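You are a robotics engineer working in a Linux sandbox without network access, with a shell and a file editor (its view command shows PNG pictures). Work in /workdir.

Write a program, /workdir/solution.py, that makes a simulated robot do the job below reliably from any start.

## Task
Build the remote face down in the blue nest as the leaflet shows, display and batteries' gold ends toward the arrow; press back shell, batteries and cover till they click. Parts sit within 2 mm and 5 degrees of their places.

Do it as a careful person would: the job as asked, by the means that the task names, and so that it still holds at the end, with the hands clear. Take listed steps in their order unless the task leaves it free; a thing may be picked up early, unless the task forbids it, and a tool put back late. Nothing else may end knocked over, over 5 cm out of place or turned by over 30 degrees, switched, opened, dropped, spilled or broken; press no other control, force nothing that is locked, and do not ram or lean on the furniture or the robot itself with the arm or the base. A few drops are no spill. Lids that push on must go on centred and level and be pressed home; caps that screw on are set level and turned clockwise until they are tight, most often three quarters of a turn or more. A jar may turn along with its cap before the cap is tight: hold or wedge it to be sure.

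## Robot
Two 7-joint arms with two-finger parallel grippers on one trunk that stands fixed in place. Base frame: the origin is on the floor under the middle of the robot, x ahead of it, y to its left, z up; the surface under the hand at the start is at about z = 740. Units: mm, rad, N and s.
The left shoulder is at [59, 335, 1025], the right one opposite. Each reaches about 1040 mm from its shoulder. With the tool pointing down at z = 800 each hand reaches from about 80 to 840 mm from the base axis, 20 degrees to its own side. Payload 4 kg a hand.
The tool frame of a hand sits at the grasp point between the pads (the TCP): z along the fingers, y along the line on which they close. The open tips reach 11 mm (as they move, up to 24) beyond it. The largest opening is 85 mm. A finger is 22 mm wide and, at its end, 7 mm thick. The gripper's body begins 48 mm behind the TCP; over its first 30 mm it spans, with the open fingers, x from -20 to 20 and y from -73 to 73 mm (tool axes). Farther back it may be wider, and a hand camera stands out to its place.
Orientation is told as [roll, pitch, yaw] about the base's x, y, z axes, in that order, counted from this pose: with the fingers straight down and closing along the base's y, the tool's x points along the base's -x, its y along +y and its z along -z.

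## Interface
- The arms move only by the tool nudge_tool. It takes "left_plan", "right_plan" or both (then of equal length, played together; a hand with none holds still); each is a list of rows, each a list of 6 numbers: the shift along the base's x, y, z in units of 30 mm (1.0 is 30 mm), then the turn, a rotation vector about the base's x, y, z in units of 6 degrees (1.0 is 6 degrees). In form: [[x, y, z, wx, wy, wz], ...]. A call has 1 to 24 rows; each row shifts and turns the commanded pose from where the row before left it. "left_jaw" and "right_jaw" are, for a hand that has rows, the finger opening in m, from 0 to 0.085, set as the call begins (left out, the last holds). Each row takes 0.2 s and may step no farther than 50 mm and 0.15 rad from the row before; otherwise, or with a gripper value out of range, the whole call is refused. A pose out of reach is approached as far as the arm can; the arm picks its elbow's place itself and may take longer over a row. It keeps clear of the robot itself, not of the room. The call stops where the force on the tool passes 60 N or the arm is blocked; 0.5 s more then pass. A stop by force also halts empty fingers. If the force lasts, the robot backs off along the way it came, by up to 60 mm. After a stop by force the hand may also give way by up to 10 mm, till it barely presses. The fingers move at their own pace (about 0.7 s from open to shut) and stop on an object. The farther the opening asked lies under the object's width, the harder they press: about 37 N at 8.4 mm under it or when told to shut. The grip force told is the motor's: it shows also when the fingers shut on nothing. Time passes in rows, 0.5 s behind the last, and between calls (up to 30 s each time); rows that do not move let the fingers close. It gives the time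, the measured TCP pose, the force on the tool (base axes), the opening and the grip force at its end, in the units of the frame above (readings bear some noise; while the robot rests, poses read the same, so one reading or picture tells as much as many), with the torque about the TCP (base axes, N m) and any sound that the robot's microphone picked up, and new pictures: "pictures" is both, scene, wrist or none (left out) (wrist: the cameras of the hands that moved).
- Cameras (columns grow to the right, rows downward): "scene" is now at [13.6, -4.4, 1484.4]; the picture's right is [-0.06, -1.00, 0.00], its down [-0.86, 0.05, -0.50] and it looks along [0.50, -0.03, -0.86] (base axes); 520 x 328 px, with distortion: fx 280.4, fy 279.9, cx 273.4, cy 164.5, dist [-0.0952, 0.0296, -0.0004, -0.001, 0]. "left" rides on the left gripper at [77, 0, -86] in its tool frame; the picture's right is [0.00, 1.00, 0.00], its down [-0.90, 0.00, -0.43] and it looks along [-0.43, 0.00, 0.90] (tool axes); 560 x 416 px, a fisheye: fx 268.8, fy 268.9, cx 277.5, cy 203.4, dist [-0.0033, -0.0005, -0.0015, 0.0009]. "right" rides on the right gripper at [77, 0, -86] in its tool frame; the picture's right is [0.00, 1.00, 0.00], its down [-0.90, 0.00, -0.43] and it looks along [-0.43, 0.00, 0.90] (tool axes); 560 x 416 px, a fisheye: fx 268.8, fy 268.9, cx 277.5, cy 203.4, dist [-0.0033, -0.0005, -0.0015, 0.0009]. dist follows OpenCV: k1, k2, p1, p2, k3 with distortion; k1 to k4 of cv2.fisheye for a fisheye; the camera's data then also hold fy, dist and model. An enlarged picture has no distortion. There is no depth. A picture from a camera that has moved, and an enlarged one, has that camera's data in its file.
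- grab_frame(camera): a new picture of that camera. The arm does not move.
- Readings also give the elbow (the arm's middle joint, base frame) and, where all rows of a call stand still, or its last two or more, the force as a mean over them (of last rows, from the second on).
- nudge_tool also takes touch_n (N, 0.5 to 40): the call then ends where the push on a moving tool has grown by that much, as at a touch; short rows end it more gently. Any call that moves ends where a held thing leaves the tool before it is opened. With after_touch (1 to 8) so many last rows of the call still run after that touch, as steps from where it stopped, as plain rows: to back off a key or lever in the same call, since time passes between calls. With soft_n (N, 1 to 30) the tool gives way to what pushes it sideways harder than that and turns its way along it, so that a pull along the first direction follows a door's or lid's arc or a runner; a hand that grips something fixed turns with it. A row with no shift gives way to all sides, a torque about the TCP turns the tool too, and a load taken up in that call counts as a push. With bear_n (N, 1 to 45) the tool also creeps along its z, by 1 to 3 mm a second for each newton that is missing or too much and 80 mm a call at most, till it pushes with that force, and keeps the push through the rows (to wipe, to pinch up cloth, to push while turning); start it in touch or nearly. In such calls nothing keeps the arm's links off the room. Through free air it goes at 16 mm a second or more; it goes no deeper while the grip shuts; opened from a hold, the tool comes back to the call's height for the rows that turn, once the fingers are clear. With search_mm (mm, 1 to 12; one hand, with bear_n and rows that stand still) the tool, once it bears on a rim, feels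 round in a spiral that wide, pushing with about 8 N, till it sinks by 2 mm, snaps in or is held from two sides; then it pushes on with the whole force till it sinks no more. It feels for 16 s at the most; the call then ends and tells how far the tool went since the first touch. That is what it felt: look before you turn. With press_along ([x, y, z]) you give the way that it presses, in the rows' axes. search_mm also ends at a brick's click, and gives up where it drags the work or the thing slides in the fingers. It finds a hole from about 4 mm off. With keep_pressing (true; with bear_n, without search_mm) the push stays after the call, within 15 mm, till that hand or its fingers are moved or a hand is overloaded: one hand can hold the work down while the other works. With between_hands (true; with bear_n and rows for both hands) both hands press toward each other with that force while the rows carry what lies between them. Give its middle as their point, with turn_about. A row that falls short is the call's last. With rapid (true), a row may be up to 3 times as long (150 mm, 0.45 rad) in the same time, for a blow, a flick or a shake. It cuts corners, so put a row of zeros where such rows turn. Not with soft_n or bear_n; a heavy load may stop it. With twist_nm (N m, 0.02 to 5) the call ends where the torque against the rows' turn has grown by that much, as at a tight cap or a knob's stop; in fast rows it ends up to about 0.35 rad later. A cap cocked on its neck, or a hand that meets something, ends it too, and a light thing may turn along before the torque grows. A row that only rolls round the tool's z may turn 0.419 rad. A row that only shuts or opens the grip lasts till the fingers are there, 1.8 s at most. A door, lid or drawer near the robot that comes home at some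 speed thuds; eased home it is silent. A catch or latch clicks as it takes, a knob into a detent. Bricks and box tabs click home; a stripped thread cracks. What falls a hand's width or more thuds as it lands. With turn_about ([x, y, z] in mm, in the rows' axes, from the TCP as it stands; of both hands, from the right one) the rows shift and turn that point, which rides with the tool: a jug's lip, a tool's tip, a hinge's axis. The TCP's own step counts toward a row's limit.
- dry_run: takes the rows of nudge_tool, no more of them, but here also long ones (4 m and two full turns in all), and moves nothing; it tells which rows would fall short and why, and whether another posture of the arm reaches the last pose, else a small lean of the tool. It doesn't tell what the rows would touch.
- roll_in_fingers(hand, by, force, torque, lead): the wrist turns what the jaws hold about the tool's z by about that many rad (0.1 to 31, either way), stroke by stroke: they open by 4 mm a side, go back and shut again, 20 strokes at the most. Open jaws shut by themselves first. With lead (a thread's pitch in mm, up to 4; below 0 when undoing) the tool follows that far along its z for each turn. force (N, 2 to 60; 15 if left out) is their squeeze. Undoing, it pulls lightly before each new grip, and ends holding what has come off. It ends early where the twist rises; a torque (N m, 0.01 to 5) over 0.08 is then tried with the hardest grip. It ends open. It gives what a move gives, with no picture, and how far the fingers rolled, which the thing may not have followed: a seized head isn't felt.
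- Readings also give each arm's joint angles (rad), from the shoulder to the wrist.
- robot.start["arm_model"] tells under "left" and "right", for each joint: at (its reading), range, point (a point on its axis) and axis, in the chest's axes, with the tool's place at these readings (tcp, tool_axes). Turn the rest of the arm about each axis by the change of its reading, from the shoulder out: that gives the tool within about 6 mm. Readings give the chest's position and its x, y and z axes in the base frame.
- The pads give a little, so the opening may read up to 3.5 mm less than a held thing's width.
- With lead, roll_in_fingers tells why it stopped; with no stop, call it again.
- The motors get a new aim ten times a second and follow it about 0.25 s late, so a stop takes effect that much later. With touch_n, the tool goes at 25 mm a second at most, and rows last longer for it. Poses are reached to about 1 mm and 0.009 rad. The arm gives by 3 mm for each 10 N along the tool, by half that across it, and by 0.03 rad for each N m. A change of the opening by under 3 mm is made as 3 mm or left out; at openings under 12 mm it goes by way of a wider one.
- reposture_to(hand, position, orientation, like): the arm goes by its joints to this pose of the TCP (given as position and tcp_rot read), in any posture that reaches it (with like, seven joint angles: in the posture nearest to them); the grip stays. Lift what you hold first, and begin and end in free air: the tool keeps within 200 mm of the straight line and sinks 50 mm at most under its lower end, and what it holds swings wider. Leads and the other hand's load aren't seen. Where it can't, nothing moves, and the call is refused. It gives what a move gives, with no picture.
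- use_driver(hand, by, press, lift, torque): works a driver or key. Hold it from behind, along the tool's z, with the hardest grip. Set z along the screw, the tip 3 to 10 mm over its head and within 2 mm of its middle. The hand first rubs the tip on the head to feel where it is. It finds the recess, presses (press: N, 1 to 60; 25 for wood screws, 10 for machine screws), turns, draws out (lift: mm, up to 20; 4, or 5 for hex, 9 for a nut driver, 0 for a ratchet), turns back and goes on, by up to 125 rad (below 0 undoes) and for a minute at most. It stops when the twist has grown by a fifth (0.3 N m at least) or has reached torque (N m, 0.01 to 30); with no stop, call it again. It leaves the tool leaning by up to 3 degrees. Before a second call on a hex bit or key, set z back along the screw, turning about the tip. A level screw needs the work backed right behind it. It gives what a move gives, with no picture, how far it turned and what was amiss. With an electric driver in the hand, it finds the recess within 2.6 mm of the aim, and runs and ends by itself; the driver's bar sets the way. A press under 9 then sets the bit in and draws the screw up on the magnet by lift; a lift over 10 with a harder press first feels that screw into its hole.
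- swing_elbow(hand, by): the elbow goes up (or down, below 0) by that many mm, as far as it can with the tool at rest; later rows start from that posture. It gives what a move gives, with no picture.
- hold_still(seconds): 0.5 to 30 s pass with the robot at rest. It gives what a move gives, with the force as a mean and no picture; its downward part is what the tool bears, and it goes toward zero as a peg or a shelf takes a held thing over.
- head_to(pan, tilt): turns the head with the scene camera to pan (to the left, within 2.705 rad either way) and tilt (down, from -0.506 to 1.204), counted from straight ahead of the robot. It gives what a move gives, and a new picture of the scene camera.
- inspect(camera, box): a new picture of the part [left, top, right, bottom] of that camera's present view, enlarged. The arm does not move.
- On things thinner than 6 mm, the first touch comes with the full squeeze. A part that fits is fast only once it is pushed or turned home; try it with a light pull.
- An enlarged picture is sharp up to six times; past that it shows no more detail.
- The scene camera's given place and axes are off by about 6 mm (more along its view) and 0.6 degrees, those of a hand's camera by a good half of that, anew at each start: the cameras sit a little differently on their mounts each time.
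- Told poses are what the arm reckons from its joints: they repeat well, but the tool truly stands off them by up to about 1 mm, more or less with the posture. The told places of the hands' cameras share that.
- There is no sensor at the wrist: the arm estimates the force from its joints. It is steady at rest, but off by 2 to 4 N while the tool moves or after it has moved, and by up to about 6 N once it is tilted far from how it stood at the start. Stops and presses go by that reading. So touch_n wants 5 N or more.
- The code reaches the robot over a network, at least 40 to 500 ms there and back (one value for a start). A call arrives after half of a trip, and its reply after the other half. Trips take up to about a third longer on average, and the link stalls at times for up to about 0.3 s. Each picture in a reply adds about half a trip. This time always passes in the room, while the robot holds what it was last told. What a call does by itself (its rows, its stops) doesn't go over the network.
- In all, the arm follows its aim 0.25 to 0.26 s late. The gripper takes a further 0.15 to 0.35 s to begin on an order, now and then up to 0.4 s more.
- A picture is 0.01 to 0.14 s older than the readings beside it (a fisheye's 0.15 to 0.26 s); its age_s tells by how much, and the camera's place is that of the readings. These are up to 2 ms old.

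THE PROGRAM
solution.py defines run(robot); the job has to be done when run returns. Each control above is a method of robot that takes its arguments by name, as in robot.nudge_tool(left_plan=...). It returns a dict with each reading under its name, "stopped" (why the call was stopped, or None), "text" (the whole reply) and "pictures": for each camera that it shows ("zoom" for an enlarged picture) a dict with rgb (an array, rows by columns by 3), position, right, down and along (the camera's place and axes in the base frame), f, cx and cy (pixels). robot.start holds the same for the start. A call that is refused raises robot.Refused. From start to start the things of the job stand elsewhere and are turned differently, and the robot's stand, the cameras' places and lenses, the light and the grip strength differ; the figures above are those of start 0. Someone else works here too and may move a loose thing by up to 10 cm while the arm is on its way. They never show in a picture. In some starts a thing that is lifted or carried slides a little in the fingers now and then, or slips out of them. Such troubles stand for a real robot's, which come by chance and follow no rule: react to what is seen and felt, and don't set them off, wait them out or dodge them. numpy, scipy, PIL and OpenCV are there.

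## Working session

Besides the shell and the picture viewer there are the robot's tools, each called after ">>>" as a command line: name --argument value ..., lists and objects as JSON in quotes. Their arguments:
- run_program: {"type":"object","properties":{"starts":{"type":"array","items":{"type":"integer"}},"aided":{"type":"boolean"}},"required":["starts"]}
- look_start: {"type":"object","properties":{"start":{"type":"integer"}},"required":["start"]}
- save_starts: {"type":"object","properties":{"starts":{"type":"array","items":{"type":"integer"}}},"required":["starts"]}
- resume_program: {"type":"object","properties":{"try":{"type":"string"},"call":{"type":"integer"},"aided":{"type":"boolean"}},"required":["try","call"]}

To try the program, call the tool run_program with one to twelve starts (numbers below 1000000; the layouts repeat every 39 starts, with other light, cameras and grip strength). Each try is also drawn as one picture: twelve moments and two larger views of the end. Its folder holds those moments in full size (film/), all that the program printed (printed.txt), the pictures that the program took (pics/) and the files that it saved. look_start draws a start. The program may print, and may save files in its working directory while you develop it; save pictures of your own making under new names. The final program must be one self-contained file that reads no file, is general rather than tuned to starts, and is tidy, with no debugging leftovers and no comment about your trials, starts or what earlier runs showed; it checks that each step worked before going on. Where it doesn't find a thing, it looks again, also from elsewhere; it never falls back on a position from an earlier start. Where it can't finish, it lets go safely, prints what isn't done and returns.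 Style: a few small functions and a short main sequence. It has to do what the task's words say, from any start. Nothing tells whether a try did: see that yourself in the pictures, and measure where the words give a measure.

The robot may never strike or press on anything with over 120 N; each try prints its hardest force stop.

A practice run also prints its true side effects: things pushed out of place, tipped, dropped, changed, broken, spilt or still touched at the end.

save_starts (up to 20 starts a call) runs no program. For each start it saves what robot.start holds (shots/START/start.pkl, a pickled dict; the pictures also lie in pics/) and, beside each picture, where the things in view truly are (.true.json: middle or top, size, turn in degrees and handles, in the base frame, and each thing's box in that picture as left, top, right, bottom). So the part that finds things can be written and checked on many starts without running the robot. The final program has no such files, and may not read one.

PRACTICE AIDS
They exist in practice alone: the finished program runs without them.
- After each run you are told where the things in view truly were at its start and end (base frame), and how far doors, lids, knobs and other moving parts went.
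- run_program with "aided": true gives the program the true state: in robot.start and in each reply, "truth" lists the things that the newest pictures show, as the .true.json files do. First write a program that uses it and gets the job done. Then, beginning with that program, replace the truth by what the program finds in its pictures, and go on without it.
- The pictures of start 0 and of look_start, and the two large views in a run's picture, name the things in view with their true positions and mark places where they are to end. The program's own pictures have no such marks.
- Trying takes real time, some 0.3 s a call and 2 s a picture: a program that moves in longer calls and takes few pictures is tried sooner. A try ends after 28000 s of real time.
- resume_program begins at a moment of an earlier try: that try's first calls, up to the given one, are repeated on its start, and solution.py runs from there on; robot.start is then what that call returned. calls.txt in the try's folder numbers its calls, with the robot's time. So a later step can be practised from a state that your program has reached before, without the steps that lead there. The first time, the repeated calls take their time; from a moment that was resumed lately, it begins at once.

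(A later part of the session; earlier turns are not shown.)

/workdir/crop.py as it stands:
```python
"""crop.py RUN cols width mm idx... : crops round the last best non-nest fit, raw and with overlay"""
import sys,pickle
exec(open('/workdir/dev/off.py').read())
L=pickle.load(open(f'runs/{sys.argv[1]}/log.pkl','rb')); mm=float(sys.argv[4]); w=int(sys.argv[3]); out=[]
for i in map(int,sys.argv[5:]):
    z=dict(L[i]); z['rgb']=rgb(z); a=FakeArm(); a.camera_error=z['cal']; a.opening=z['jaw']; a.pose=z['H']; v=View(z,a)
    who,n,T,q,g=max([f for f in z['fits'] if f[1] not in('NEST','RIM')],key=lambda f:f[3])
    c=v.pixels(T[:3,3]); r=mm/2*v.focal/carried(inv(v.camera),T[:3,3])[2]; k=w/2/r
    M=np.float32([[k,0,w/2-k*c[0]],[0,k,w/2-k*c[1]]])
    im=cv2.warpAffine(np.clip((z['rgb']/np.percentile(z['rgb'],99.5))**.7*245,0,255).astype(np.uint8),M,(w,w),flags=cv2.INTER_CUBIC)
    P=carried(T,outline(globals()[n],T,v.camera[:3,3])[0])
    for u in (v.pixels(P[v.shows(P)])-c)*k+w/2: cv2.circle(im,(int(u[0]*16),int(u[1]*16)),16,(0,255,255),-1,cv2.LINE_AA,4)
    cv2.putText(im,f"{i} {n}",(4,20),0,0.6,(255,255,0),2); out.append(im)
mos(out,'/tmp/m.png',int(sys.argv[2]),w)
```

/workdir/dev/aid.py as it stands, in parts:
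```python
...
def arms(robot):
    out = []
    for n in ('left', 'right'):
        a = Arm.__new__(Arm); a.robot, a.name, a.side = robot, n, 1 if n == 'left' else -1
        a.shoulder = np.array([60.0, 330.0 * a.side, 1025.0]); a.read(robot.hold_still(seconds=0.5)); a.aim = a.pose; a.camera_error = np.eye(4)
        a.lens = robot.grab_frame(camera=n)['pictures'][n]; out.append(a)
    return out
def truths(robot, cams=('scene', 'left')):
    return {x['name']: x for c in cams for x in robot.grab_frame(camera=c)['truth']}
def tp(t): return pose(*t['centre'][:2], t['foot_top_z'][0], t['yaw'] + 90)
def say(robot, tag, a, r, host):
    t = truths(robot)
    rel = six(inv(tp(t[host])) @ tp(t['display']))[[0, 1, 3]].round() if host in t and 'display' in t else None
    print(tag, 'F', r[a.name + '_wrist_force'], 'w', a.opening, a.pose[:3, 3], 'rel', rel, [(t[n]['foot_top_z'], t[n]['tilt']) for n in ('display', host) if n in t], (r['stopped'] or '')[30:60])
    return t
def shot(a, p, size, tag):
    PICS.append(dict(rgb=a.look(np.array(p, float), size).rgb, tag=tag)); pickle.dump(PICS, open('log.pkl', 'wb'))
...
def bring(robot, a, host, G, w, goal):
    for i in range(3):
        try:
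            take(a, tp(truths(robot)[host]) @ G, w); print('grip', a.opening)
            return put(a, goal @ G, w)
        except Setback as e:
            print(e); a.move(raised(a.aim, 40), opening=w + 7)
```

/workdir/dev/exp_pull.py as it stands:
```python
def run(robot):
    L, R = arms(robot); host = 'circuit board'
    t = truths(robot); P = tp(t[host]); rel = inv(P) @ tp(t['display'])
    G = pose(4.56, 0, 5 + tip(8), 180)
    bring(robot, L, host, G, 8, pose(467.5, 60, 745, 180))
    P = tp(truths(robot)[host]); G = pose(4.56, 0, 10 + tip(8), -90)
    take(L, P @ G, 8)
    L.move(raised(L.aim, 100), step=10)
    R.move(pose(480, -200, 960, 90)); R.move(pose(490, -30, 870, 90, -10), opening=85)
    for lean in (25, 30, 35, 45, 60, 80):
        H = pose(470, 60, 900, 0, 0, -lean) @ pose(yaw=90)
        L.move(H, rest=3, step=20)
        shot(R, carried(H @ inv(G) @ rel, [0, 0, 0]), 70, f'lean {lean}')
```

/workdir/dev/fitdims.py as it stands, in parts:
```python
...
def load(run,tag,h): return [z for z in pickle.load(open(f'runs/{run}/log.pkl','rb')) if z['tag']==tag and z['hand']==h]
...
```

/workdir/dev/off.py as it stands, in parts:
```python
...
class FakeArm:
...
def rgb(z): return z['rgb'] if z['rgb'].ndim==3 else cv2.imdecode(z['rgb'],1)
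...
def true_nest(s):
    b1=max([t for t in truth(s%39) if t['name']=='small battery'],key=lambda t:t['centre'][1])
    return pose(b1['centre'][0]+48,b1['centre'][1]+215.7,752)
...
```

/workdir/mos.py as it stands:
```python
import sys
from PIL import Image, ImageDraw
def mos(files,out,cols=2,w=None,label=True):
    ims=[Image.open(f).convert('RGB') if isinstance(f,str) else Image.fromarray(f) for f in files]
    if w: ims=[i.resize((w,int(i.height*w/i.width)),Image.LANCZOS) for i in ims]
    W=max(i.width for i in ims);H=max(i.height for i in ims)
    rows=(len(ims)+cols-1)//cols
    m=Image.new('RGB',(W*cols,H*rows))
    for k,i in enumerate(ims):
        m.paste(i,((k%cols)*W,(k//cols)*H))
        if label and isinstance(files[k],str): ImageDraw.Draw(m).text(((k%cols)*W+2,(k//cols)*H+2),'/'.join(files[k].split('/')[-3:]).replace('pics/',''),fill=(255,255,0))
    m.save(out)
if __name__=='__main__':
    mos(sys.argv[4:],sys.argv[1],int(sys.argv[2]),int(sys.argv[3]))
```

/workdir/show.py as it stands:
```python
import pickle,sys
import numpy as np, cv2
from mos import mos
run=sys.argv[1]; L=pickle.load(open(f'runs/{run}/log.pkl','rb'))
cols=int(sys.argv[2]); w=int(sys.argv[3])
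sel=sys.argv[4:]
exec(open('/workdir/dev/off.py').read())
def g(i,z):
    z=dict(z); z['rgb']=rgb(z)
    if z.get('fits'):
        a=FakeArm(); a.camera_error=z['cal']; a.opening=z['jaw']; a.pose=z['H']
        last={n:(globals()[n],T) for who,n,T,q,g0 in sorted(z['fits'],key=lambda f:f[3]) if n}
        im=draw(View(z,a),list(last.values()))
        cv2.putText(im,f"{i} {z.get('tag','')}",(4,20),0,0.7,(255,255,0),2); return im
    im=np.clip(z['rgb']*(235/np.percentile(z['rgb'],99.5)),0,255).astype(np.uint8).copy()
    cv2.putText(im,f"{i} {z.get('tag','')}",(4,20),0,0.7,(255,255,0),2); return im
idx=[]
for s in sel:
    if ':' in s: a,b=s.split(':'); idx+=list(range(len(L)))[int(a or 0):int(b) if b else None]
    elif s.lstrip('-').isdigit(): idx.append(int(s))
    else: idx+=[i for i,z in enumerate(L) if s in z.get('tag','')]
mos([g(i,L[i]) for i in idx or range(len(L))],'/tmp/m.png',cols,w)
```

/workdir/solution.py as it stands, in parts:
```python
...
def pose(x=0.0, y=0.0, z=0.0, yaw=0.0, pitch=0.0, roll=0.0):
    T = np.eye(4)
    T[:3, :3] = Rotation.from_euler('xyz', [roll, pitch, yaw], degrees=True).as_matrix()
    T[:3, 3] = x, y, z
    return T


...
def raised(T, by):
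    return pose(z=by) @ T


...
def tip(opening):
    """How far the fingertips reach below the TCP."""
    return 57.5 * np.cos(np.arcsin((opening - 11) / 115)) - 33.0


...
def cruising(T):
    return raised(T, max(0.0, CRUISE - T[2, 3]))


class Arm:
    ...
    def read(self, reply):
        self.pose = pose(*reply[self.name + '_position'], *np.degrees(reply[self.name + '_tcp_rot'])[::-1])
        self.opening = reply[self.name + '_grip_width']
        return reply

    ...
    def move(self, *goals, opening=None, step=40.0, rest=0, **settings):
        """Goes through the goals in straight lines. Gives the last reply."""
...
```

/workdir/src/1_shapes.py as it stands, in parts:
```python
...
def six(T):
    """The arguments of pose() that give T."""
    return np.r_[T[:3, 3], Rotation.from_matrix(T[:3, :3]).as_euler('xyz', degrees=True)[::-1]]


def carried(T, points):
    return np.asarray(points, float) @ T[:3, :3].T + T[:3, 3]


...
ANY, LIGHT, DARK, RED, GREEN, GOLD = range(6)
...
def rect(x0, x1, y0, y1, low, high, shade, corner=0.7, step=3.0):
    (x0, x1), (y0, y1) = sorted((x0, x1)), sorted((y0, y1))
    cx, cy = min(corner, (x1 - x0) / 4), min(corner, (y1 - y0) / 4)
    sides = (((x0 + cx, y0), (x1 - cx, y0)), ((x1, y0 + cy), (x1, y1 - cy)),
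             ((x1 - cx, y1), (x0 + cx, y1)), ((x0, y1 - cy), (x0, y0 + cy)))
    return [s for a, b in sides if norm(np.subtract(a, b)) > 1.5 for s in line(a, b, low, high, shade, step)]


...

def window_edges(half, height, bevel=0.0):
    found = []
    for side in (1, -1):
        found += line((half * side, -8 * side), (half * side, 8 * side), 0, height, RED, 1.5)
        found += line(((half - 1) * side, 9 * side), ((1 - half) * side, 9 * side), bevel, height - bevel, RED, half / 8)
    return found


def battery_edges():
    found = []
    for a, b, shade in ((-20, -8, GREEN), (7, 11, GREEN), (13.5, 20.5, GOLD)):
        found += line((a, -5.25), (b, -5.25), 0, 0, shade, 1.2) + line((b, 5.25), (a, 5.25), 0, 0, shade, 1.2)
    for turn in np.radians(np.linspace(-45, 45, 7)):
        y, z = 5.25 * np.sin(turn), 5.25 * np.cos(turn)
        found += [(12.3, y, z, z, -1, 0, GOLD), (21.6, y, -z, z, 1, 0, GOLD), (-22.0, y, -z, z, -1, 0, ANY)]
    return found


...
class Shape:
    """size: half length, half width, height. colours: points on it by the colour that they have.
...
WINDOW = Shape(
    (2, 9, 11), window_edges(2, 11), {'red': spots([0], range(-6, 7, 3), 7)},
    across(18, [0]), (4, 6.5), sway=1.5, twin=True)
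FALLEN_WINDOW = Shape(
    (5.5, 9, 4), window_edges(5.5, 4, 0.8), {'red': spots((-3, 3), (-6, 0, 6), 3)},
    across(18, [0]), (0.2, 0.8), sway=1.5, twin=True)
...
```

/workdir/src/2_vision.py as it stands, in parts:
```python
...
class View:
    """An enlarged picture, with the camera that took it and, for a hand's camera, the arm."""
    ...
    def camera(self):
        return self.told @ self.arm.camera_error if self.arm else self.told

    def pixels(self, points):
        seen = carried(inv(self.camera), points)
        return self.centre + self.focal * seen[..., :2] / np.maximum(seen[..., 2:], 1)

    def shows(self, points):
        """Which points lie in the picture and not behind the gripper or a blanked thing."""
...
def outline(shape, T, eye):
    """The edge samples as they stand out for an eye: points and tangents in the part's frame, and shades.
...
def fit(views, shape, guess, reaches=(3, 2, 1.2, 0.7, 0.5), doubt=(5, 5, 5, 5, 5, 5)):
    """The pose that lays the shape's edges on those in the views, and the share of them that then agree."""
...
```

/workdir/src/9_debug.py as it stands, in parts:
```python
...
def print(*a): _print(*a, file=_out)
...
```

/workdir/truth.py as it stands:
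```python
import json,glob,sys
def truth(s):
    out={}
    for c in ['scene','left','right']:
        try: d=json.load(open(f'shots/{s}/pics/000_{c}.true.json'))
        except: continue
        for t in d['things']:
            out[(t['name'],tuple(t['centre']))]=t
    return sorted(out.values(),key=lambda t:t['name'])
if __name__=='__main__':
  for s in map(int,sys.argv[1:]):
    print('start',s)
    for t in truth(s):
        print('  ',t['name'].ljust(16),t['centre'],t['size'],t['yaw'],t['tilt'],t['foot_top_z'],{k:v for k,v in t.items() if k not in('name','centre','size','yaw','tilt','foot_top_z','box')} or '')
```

View /tmp/m.png

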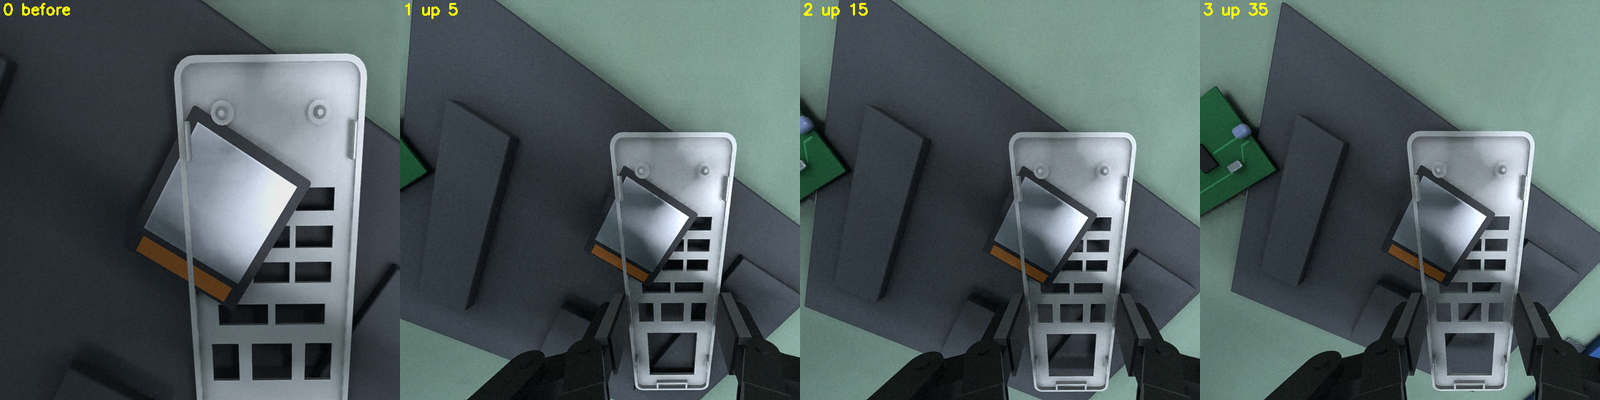

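```bash
cd /workdir && python - <<'E'
p='/workdir/dev/exp_pull.py'; s=open(p).read()
s=s.replace("10 + tip(8), -90)","10 + tip(8), 180)").replace("@ pose(yaw=90)","@ pose(yaw=0)")
s=s.replace("    R.move(pose(480, -200, 960, 90)); R.move(pose(490, -30, 870, 90, -10), opening=85)\n","    L.move(pose(470, 90, 900, 0, 0, -25), step=20)\n    R.move(pose(480, -200, 960, 90)); R.move(pose(490, -30, 875, 90, -25), opening=85)\n").replace("470, 60, 900","470, 90, 900")
open(p,'w').write(s)
E
cat src/[1-3]_*.py dev/aid.py dev/exp_pull.py > solution.py
```

```text
(no output)
```

>>> resume_program --try "026_start11" --call 118 --aided true

```text
start 11: the program crashed; ended at 302 s after 38 calls; force stops 0; side effects: rm board is still touched; picture: runs/031_start11/film.png
truly, at the start (base frame, mm): front shell middle [422.0, 64.0, 744.0], turned -56.0 degrees; rubber keypad middle [534.0, 259.0, 750.0], turned -180.0 degrees; display middle [675.0, 275.0, 754.0], turned -90.0 degrees; circuit board middle [668.0, 295.0, 759.0], turned 39.0 degrees; infrared window middle [640.0, -240.0, 749.0], turned -87.0 degrees; back shell middle [538.0, -74.0, 753.0], turned 67.0 degrees; small battery middle [577.0, -156.0, 757.0], turned -90.0 degrees; small battery middle [577.0, -231.0, 757.0], turned -90.0 degrees; battery cover middle [642.0, 57.0, 755.0], turned -29.0 degrees
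truly, at the end (base frame, mm): front shell middle [625.0, 60.0, 756.0], turned -90.0 degrees; rubber keypad middle [534.0, 259.0, 750.0], turned -180.0 degrees; display middle [494.0, 63.0, 894.0], turned -18.0 degrees; circuit board middle [474.0, 69.0, 888.0], turned 88.0 degrees; infrared window middle [640.0, -240.0, 749.0], turned -87.0 degrees; back shell middle [538.0, -74.0, 753.0], turned 67.0 degrees; small battery middle [577.0, -156.0, 757.0], turned -90.0 degrees; small battery middle [577.0, -231.0, 757.0], turned -90.0 degrees; battery cover middle [421.0, 175.0, 743.0], turned -90.0 degrees; leaflet middle [891.0, 57.0, 873.0], turned -99.0 degrees
grip 8.1
Traceback (most recent call last):
  File "solution.py", line 638, in run
    L.move(H, rest=3, step=20)
    ~~~~~~^^^^^^^^^^^^^^^^^^^^
  File "solution.py", line 581, in move
    raise Setback(f'the {self.name} arm did not get through: {reply["stopped"]}')
<run_path>.Setback: the left arm did not get through: stopped in row 2 (left hand): the arm was blocked; the commanded pose is now the measured one
```

```bash
cd /workdir && python show.py 031_start11 3 500
```

```text
(no output)
```

View /tmp/m.png

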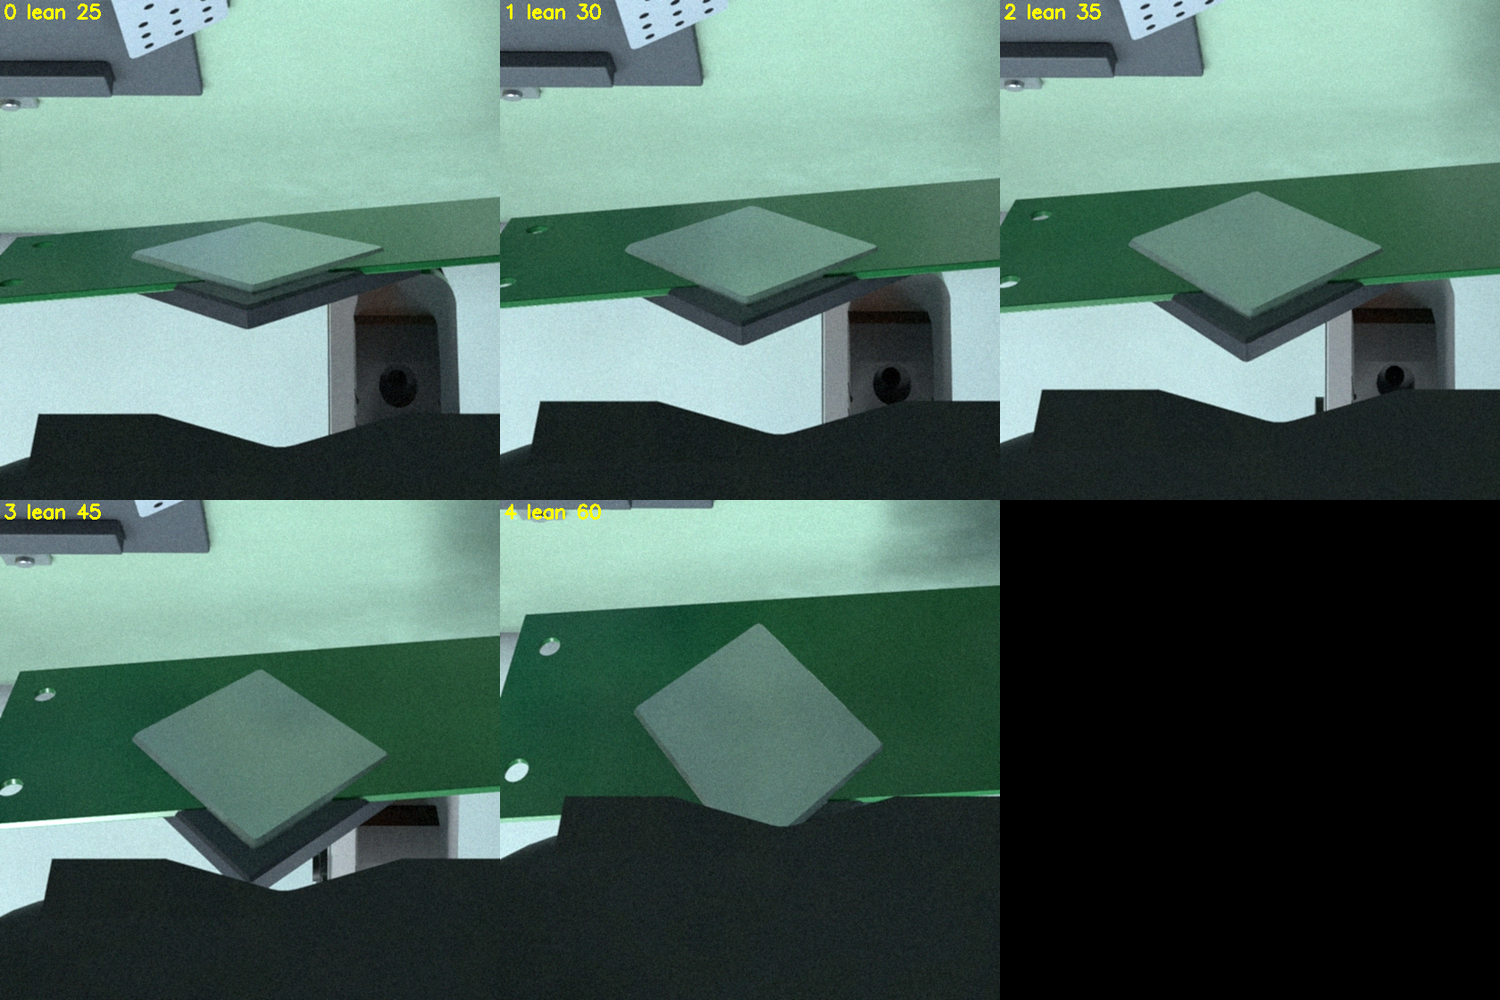

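```bash
cd /workdir
cat > dev/exp_pull.py <<'E'
def run(robot):
    L, R = arms(robot); host = 'circuit board'
    G = pose(4.56, 0, 5 + tip(8), 180)
    bring(robot, L, host, G, 8, pose(505, 80, 741, 90))
    t = say(robot, 'placed', L, L.move(rest=2), host)
    D = np.array(t['display']['centre']); H = pose(D[0] - 48, D[1], 740 + tip(0))
    L.move(raised(H, 30), opening=0, rest=3); shot(L, D, 120, 'before')
    say(robot, 'touch', L, L.move(raised(H, 8), raised(H, -6), step=2, touch_n=6), host)
    say(robot, 'meet', L, L.move(pose(30, 0, 0.3) @ L.aim, step=3, touch_n=8), host)
    for i in range(12):
        try: r = L.move(pose(2.5) @ L.aim, step=1, rest=2)
        except Setback as e: print(e); break
        say(robot, 'push', L, r, host)
    L.move(raised(pose(-10) @ L.aim, 40), rest=3); shot(L, D, 120, 'after'); say(robot, 'end', L, L.move(rest=2), host)
E
cat src/[1-3]_*.py dev/aid.py dev/exp_pull.py > solution.py
```

```text
(no output)
```

>>> resume_program --try "026_start11" --call 118 --aided true

```text
start 11: the program crashed; ended at 319 s after 65 calls; force stops 0; side effects: rm display is still touched; picture: runs/032_start11/film.png
truly, at the start (base frame, mm): front shell middle [422.0, 64.0, 744.0], turned -56.0 degrees; rubber keypad middle [534.0, 259.0, 750.0], turned -180.0 degrees; display middle [675.0, 275.0, 754.0], turned -90.0 degrees; circuit board middle [668.0, 295.0, 759.0], turned 39.0 degrees; infrared window middle [640.0, -240.0, 749.0], turned -87.0 degrees; back shell middle [538.0, -74.0, 753.0], turned 67.0 degrees; small battery middle [577.0, -156.0, 757.0], turned -90.0 degrees; small battery middle [577.0, -231.0, 757.0], turned -90.0 degrees; battery cover middle [642.0, 57.0, 755.0], turned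 -29.0 degrees
truly, at the end (base frame, mm): front shell middle [625.0, 60.0, 756.0], turned -90.0 degrees; rubber keypad middle [534.0, 259.0, 750.0], turned -180.0 degrees; display middle [510.0, 58.0, 764.0], turned -115.0 degrees; circuit board middle [517.0, 78.0, 761.0], turned 2.0 degrees; infrared window middle [640.0, -240.0, 749.0], turned -87.0 degrees; back shell middle [538.0, -74.0, 753.0], turned 67.0 degrees; small battery middle [577.0, -156.0, 757.0], turned -90.0 degrees; small battery middle [577.0, -231.0, 757.0], turned -90.0 degrees; battery cover middle [421.0, 175.0, 743.0], turned -90.0 degrees; leaflet middle [891.0, 57.0, 873.0], turned -99.0 degrees
grip 8.1
placed F [-1.1, 0.8, 1.4] w 13.6 [504.8  85.1 817. ] rel [ -20.    8. -129.] [([740.0, 745.0], 0), ([740.0, 753.0], 0)] 
touch F [-0.1, 1.2, 3.1] w 0.0 [449.3  59.7 764.4] rel [ -20.    8. -129.] [([740.0, 745.0], 0), ([740.0, 753.0], 0)]  the force on the tool changed
meet F [-0.4, 0.4, 0.6] w 0.0 [460.1  59.8 764.2] rel [ -20.    8. -129.] [([740.0, 745.0], 0), ([740.0, 753.0], 1)] the force on the tool changed 
push F [-4.7, 1.0, 1.6] w 0.0 [460.4  59.8 764.2] rel [ -20.    8. -129.] [([740.0, 745.0], 0), ([740.0, 753.0], 1)] 
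push F [-7.6, 1.1, 2.5] w 0.0 [460.6  59.7 764.2] rel [ -20.    8. -129.] [([740.0, 745.0], 0), ([740.0, 753.0], 1)] 
push F [-10.2, 1.1, 3.5] w 0.0 [460.8  59.8 764.4] rel [ -21.    8. -129.] [([740.0, 745.0], 0), ([740.0, 753.0], 1)] 
push F [-15.1, 1.9, 5.2] w 0.0 [461.   59.8 764.4] rel [ -21.    8. -129.] [([740.0, 745.0], 0), ([740.0, 753.0], 1)] 
push F [-18.3, 2.8, 6.5] w 0.0 [461.2  59.7 764.5] rel [ -20.    8. -129.] [([740.0, 745.0], 0), ([740.0, 753.0], 1)] 
push F [-22.7, 2.9, 8.0] w 0.0 [461.4  59.5 764.5] rel [ -20.    8. -129.] [([740.0, 745.0], 0), ([740.0, 753.0], 1)] 
push F [-25.4, 3.0, 8.9] w 0.0 [461.5  59.5 764.6] rel [ -20.    8. -129.] [([740.0, 745.0], 0), ([740.0, 753.0], 1)] 
push F [-28.5, 3.6, 10.1] w 0.0 [461.7  59.4 764.6] rel [ -20.    8. -129.] [([740.0, 745.0], 0), ([740.0, 753.0], 1)] 
push F [-33.0, 4.5, 11.4] w 0.0 [461.9  59.4 764.7] rel [ -20.    8. -129.] [([740.0, 745.0], 0), ([740.0, 753.0], 1)] 
push F [-36.1, 4.8, 12.1] w 0.0 [462.   59.4 764.7] rel [ -20.    8. -129.] [([740.0, 745.0], 0), ([740.0, 753.0], 1)] 
push F [-39.0, 5.3, 13.2] w 0.0 [462.2  59.4 764.7] rel [ -20.    8. -129.] [([740.0, 745.0], 0), ([740.0, 753.0], 1)] 
push F [-43.4, 6.2, 14.6] w 0.0 [462.3  59.3 764.8] rel [ -20.    8. -129.] [([740.0, 745.0], 0), ([740.0, 753.0], 1)] 
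Traceback (most recent call last):
  File "solution.py", line 639, in run
    L.move(raised(pose(-10) @ L.aim, 40), rest=3); shot(L, D, 120, 'after'); say(robot, 'end', L, L.move(rest=2), host)
    ~~~~~~^^^^^^^^^^^^^^^^^^^^^^^^^^^^^^^^^^^^^^^
  File "solution.py", line 581, in move
    raise Setback(f'the {self.name} arm did not get through: {reply["stopped"]}')
<run_path>.Setback: the left arm did not get through: None
```

```bash
cd /workdir
cat > dev/exp_pull.py <<'E'
def run(robot):
    L, R = arms(robot); host = 'circuit board'
    t = truths(robot); P = tp(t[host]); P[2, 3] = 742
    HL = P @ pose(-56, 3, 0) @ pose(pitch=-22) @ pose(6, 0, tip(0)); HR = P @ pose(18, 3, 0, 180) @ pose(pitch=-22) @ pose(6, 0, tip(0))
    L.move(cruising(L.aim), cruising(HL), raised(HL, 12), opening=0, rest=2)
    R.move(pose(400, -200, 900, 90), cruising(HR), raised(HR, 12), opening=0, rest=2)
    for a, H in ((L, HL), (R, HR)): say(robot, 'touch', a, a.move(raised(H, -6), step=2, touch_n=6), host)
    for i in range(14):
        row = [[0, 0, -1.5 / 30, 0, 0, 0]] + [[0] * 6] * 2
        r = robot.nudge_tool(left_plan=row, right_plan=row); L.read(r); R.read(r)
        print(r['left_wrist_force'], r['right_wrist_force'], L.pose[:3, 3], R.pose[:3, 3], r['stopped'])
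        if r['stopped'] or max(norm(r['left_wrist_force']), norm(r['right_wrist_force'])) > 54: break
    say(robot, 'loaded', L, r, host)
    row = [[0, 0, 3 / 30, 0, 0, 0]] * 14
    r = robot.nudge_tool(left_plan=row, right_plan=row); L.read(r); say(robot, 'end', L, r, host)
E
cat src/[1-3]_*.py dev/aid.py dev/exp_pull.py > solution.py
```

```text
(no output)
```

>>> resume_program --try "026_start11" --call 118 --aided true

```text
start 11: the program ran to its end; ended at 288 s after 34 calls; force stops 0; side effects: none; picture: runs/033_start11/film.png
truly, at the start (base frame, mm): front shell middle [422.0, 64.0, 744.0], turned -56.0 degrees; rubber keypad middle [534.0, 259.0, 750.0], turned -180.0 degrees; display middle [675.0, 275.0, 754.0], turned -90.0 degrees; circuit board middle [668.0, 295.0, 759.0], turned 39.0 degrees; infrared window middle [640.0, -240.0, 749.0], turned -87.0 degrees; back shell middle [538.0, -74.0, 753.0], turned 67.0 degrees; small battery middle [577.0, -156.0, 757.0], turned -90.0 degrees; small battery middle [577.0, -231.0, 757.0], turned -90.0 degrees; battery cover middle [642.0, 57.0, 755.0], turned -29.0 degrees
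truly, at the end (base frame, mm): front shell middle [625.0, 60.0, 756.0], turned -90.0 degrees; rubber keypad middle [534.0, 259.0, 750.0], turned -180.0 degrees; display middle [428.0, 21.0, 742.0], turned 52.0 degrees; circuit board middle [421.0, 1.0, 747.0], turned -179.0 degrees; infrared window middle [640.0, -240.0, 749.0], turned -87.0 degrees; back shell middle [538.0, -74.0, 753.0], turned 67.0 degrees; small battery middle [577.0, -156.0, 757.0], turned -90.0 degrees; small battery middle [577.0, -231.0, 757.0], turned -90.0 degrees; battery cover middle [421.0, 175.0, 743.0], turned -90.0 degrees
touch F [1.9, 0.1, 3.6] w 0.0 [422.1  59.5 767.9] rel [ -20.    8. -129.] [([740.0, 746.0], 2), ([740.0, 756.0], 2)] the force on the tool changed 
touch F [0.4, -0.3, 3.8] w 0.0 [422.9 -22.  773.1] rel [ -20.    8. -129.] [([740.0, 745.0], 0), ([740.0, 753.0], 1)]  the force on the tool changed
[1.7, -0.6, 5.8] [-0.2, -1.0, 7.8] [422.1  59.2 768.7] [423.  -21.9 773.1] None
[0.6, 0.5, 10.2] [-0.3, -1.5, 9.7] [422.1  59.2 768.6] [423.  -21.9 773. ] None
[0.0, 0.7, 12.2] [-0.7, -2.2, 11.7] [422.1  59.2 768.6] [423.  -21.9 773. ] None
[-0.8, 1.4, 16.6] [-1.3, -3.2, 15.4] [422.1  59.3 768.6] [423.  -21.9 772.9] None
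[-1.1, 1.8, 18.6] [-1.8, -3.6, 17.6] [422.1  59.3 768.6] [423.1 -21.9 772.9] None
[-1.9, 2.3, 23.0] [-2.5, -4.4, 21.5] [422.1  59.3 768.5] [423.1 -22.  772.8] None
[-2.3, 2.8, 25.1] [-3.0, -4.7, 23.5] [422.2  59.3 768.5] [423.1 -22.  772.7] None
[-3.1, 3.3, 29.5] [-3.9, -5.1, 27.5] [422.2  59.3 768.5] [423.1 -22.  772.7] None
[-3.5, 3.6, 31.6] [-3.6, -5.4, 29.3] [422.2  59.3 768.4] [423.1 -22.  772.6] None
[-4.3, 4.2, 35.9] [-4.3, -6.3, 33.2] [422.2  59.4 768.4] [423.3 -21.9 772.4] None
[-4.6, 4.4, 37.8] [-4.6, -6.9, 35.1] [422.3  59.4 768.4] [423.4 -21.9 772.4] None
[-5.5, 4.8, 42.2] [-4.9, -7.4, 37.2] [422.3  59.4 768.4] [423.4 -22.  772.4] None
[-5.7, 5.3, 44.3] [-5.5, -8.5, 41.2] [422.3  59.4 768.3] [423.4 -22.  772.3] None
[-6.3, 5.7, 48.7] [-5.8, -9.0, 43.1] [422.4  59.4 768.3] [423.5 -22.  772.3] None
loaded F [-6.3, 5.7, 48.7] w 0.0 [422.4  59.4 768.3] rel [ -20.    7. -129.] [([740.0, 745.0], 0), ([740.0, 753.0], 1)] 
end F [0.4, 0.9, 0.5] w 0.0 [422.   59.  789.5] rel [ -20.    7. -129.] [([740.0, 745.0], 0), ([740.0, 753.0], 0)]
```

```bash
cd /workdir
python crop.py 026_start30 4 380 44 45 46 47 48
```

```text
(no output)
```

View /tmp/m.png

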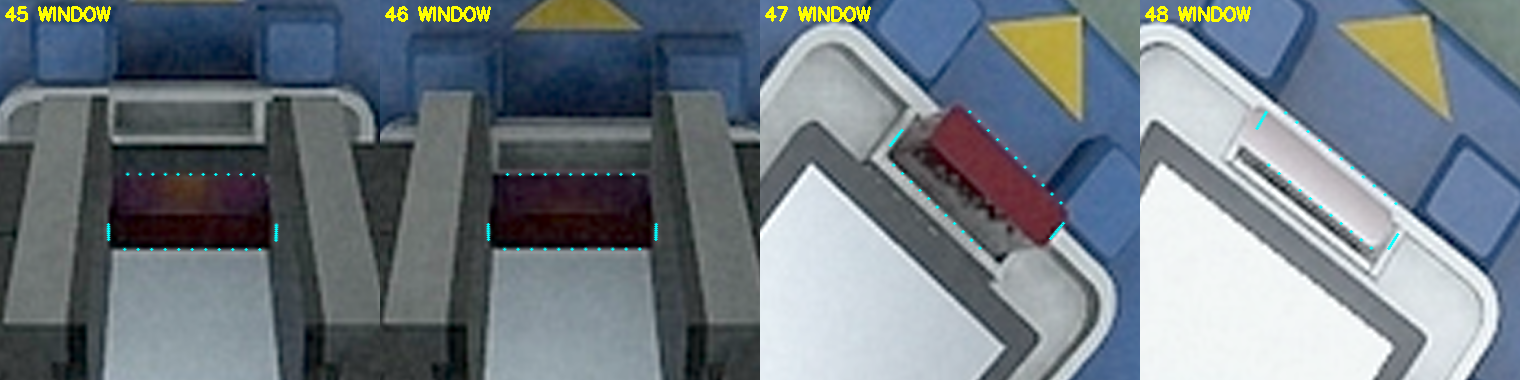

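```bash
cd /workdir && python - <<'E'
p='/workdir/src/1_shapes.py'; s=open(p).read()
a=s.index('def window_edges'); b=s.index('def battery_edges')
s=s[:a]+'''def window_edges(half, height):
    found = rect(-half, half, -8.9, 8.9, height, height, ANY, 1, 0.8)
    return found + rect(-half, half, -8.9, 8.9, 0.2, height - 0.2, RED, 1, 1.2)


'''+s[b:]
s=s.replace("window_edges(2, 11)","window_edges(1.9, 11)").replace("window_edges(5.5, 4, 0.8)","window_edges(5.4, 4)")
open(p,'w').write(s)
E
cat > /tmp/w.py <<'E'
exec(open('/workdir/dev/off.py').read())
def V(z):
    z=dict(z); z['rgb']=rgb(z); a=FakeArm(); a.camera_error=z['cal']; a.opening=z['jaw']; a.pose=z['H']; return View(z,a)
for run in ['024_start30','025_start2','025_start26','025_start30','026_start2','026_start30']:
    L=pickle.load(open(f'runs/{run}/log.pkl','rb')); n=true_nest(int(run.split('t')[-1])); k=0
    for i,z in enumerate(L[:-1]):
        F=[f for f in z['fits'] if f[0]=='check' and 'WINDOW' in f[1]]
        if F and any(np.array_equal(F[0][2],f[2]) for f in L[i+1]['fits']) and k<4:
            k+=1; W=[V(z),V(L[i+1])]; who,nm,T,q,g=max(F,key=lambda f:f[3]); o=[]
            for sh,G in ((globals()[F[0][1]],F[0][4]),(globals()[nm],T)):
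                T2,q2=fit(W,sh,G,(4,3,2,1.2,.7,.5),(5,5,5,8,sh.sway,sh.sway)); o.append(f"{'UF'[sh is FALLEN_WINDOW]} {q2:.2f} {six(inv(n)@T2).round(1)}")
            print(run[1:],i,f'old {nm[0]} {q:.2f} z{T[2,3]-752:.1f}',*o)
E
python /tmp/w.py; python resid.py WINDOW check '02[56]*'; python resid.py FALLEN_WINDOW check '02[56]*'
```

```text
24_start30 42 old W 0.88 z-11.0 U 0.88 [  -1.6 -286.3  -10.   160.7    0.5    0.3] U 0.91 [  -1.9 -286.4  -10.3  160.7   -0.4    0.4]
24_start30 47 old F 0.90 z4.5 U 0.60 [ 72.8  -1.2  -4.2 179.5  -0.3   0.2] F 0.76 [69.  -1.1  3.8 -0.6  0.5 -0.5]
24_start30 50 old F 0.79 z-12.9 F 0.87 [-169.   -60.   -12.7   -0.5   -1.6    0.1] F 0.88 [-168.9  -60.   -12.7  179.5    3.3   -0.2]
24_start30 53 old F 0.90 z-13.1 F 0.92 [-169.7  -59.4  -12.6   -0.7   -1.5   -0. ] F 0.93 [-169.7  -59.4  -12.6   -0.6   -2.3    0.1]
25_start2 25 old W 0.95 z-8.2 U 1.00 [  71.3 -263.7   -7.9    7.6   -0.1    0.2] U 0.99 [  71.3 -263.7   -7.8    7.7    0.1    0. ]
25_start26 25 old W 0.98 z-7.1 U 0.99 [   4.5 -257.7   -6.5   12.4   -0.5    0.3] U 1.00 [   4.4 -257.7   -6.5   12.2    0.2    0.8]
25_start30 25 old W 0.88 z-7.5 U 0.93 [  -1.2 -285.7   -8.6  -19.3   -0.1    0.1] U 0.93 [  -1.2 -285.7   -8.5  -19.2   -0.1   -0. ]
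26_start2 39 old W 0.96 z-8.2 U 0.98 [  71.2 -263.6   -7.7    7.3    0.4    1. ] U 0.97 [  71.2 -263.9   -7.8    7.9    0.6   -1.4]
26_start2 44 old F 0.79 z4.1 U 0.61 [74.2 -0.2 -3.5 -1.4 -1.5 -0.4] F 0.78 [ 70.3  -0.1   3.9 179.8   1.4  -0.4]
26_start2 47 old F 0.84 z-11.4 F 0.80 [-170.7   -9.6  -12.6   -0.1   -0.     1.1] F 0.80 [-170.7   -9.6  -12.5    0.1   -0.5   -0.3]
26_start2 50 old F 0.87 z-12.4 F 0.92 [-168.6  -10.1  -13.1    1.3   -0.5   -0.3] F 0.91 [-168.6  -10.1  -13.     1.4   -1.1   -0. ]
26_start30 42 old W 0.88 z-7.5 U 0.89 [  -1.3 -285.6   -9.   -19.3   -0.5    0.5] U 0.89 [  -1.3 -285.6   -9.   -19.2   -0.6    0.2]
26_start30 47 old W 0.60 z-1.0 U 0.60 [ 74.1  -1.2  -1.8 179.9  -0.5   0.2] U 0.61 [ 74.1  -1.2  -1.8 179.7  -0.4   0.8]
26_start30 52 old F 0.81 z4.2 U 0.56 [  73.8   -0.5   -3.7 -179.8    0.1    0.3] F 0.79 [70.2 -0.4  3.6  0.2 -0.6 -0.4]
26_start30 55 old F 0.95 z-11.9 F 0.87 [-169.3  -59.6  -12.5   -0.2   -1.6   -0. ] F 0.87 [-169.3  -59.6  -12.5   -0.1   -3.     0.6]
0.95>0.99 0.98>1.00 0.96>0.97 0.62>0.61 0.51>0.41 0.51>0.55 0.51>0.50 0.51>0.47 0.53>0.46 0.88>0.93 0.88>0.90 0.60>0.61 0.61>0.54 0.56>0.60 0.57>0.52 0.59>0.62 0.53>0.58
11.0, 11.0, 0, 0, -1, -8.9         w0.88  0.02±0.11  0.01±0.02  0.28±0.29           
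11.0, 11.0, 0, 1, 0, 1.9           w0.83 -0.06±0.05 -0.01±0.35  0.19±0.16  0.27±0.05
11.0, 11.0, 0, 0, 1, 8.9           w0.83  0.01±0.04  0.01±0.06  0.12±0.14           
11.0, 11.0, 0, -1, 0, -1.9         w0.86  0.01±0.01  0.05±0.10  0.38±0.33           
0.2, 10.8, 3, 1, 0, 1.9            w0.76  0.03±0.06  0.04±0.29 -0.01±0.15  0.07±0.08
0.2, 10.8, 3, -1, 0, -1.9          w0.80  0.08±0.02  0.11±0.08 -0.30±0.28           
0.79>0.78 0.84>0.80 0.87>0.91 0.92>0.87 0.85>0.85 0.91>0.88 0.82>0.78 0.89>0.91 0.86>0.89 0.92>0.91 0.90>0.91 0.81>0.76 0.95>0.87 0.76>0.88 0.88>0.83 0.84>0.91 0.96>0.96 0.84>0.89 0.92>0.87 0.95>0.92 0.81>0.86
4.0, 4.0, 0, 0, -1, -8.9           w1.00  0.03±0.02  0.01±0.02  0.25±0.11  0.82±0.59
4.0, 4.0, 0, 1, 0, 5.4             w1.00 -0.35±0.16 -0.01±0.09  0.11±0.11  0.04±0.01
4.0, 4.0, 0, 0, 1, 8.9             w1.00  0.07±0.04  0.00±0.02  0.16±0.13           
4.0, 4.0, 0, -1, 0, -5.4           w1.00 -0.01±0.01  0.00±0.12  0.13±0.19 -0.89±0.03
0.2, 3.8, 3, 0, -1, -8.9           w1.00  0.10±0.02  0.05±0.03 -0.52±0.09 -0.78±0.27
0.2, 3.8, 3, 1, 0, 5.4             w1.00 -0.30±0.13  0.03±0.10 -0.25±0.20  0.09±0.02
0.2, 3.8, 3, 0, 1, 8.9             w1.00  0.14±0.03  0.05±0.03 -0.41±0.06           
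0.2, 3.8, 3, -1, 0, -5.4           w1.00  0.06±0.02  0.03±0.11 -0.32±0.16 -1.27±0.52
```

```bash
cd /workdir && cat > /tmp/w2.py <<'E'
exec(open('/workdir/dev/off.py').read())
def V(z):
    z=dict(z); z['rgb']=rgb(z); a=FakeArm(); a.camera_error=z['cal']; a.opening=z['jaw']; a.pose=z['H']; return View(z,a)
def crop(v,shape,T,mm=36,w=380):
    c=v.pixels(T[:3,3]); r=mm/2*v.focal/carried(inv(v.camera),T[:3,3])[2]; k=w/2/r
    im=cv2.warpAffine(np.clip((v.rgb/np.percentile(v.rgb,99.5))**1.*245,0,255).astype(np.uint8),np.float32([[k,0,w/2-k*c[0]],[0,k,w/2-k*c[1]]]),(w,w),flags=cv2.INTER_CUBIC)
    P=carried(T,outline(shape,T,v.camera[:3,3])[0])
    for u in (v.pixels(P[v.shows(P)])-c)*k+w/2: cv2.circle(im,(int(u[0]*16),int(u[1]*16)),16,(0,255,255),-1,cv2.LINE_AA,4)
    return im
L=pickle.load(open('runs/026_start30/log.pkl','rb')); W=[V(L[47]),V(L[48])]
S=[f for f in L[47]['fits'] if f[0]=='follow_shell'][0][2]@pose(72.3,0,2)
TOP=Shape(WINDOW.size,rect(-1.9,1.9,-8.9,8.9,11,11,ANY,1,.8))
out=[crop(v,TOP,S) for v in W]
for sh in (TOP,WINDOW):
  for R,D in (((1.2,.7,.5),(1,1,1,2,3,1)),((2,1.2,.7,.5),(5,5,5,8,1.5,1.5))):
    T,q=fit(W,sh,S,R,D); print(q,six(inv(S)@T))
out+=[crop(v,TOP,T) for v in W]
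mos(out,'/tmp/m.png',4,380)
E
python /tmp/w2.py
```

```text
0.8482831262637606 [ 0.45  0.51  0.27 -0.04 -1.23 -0.17]
0.8566164904687489 [ 0.31  0.9   0.29 -0.01 -0.51 -0.23]
0.6753421651359133 [ 0.72  0.27  0.27 -0.02 -2.54 -0.16]
0.6049762261644241 [ 1.75 -1.14 -3.59  0.05  0.52 -0.19]
```

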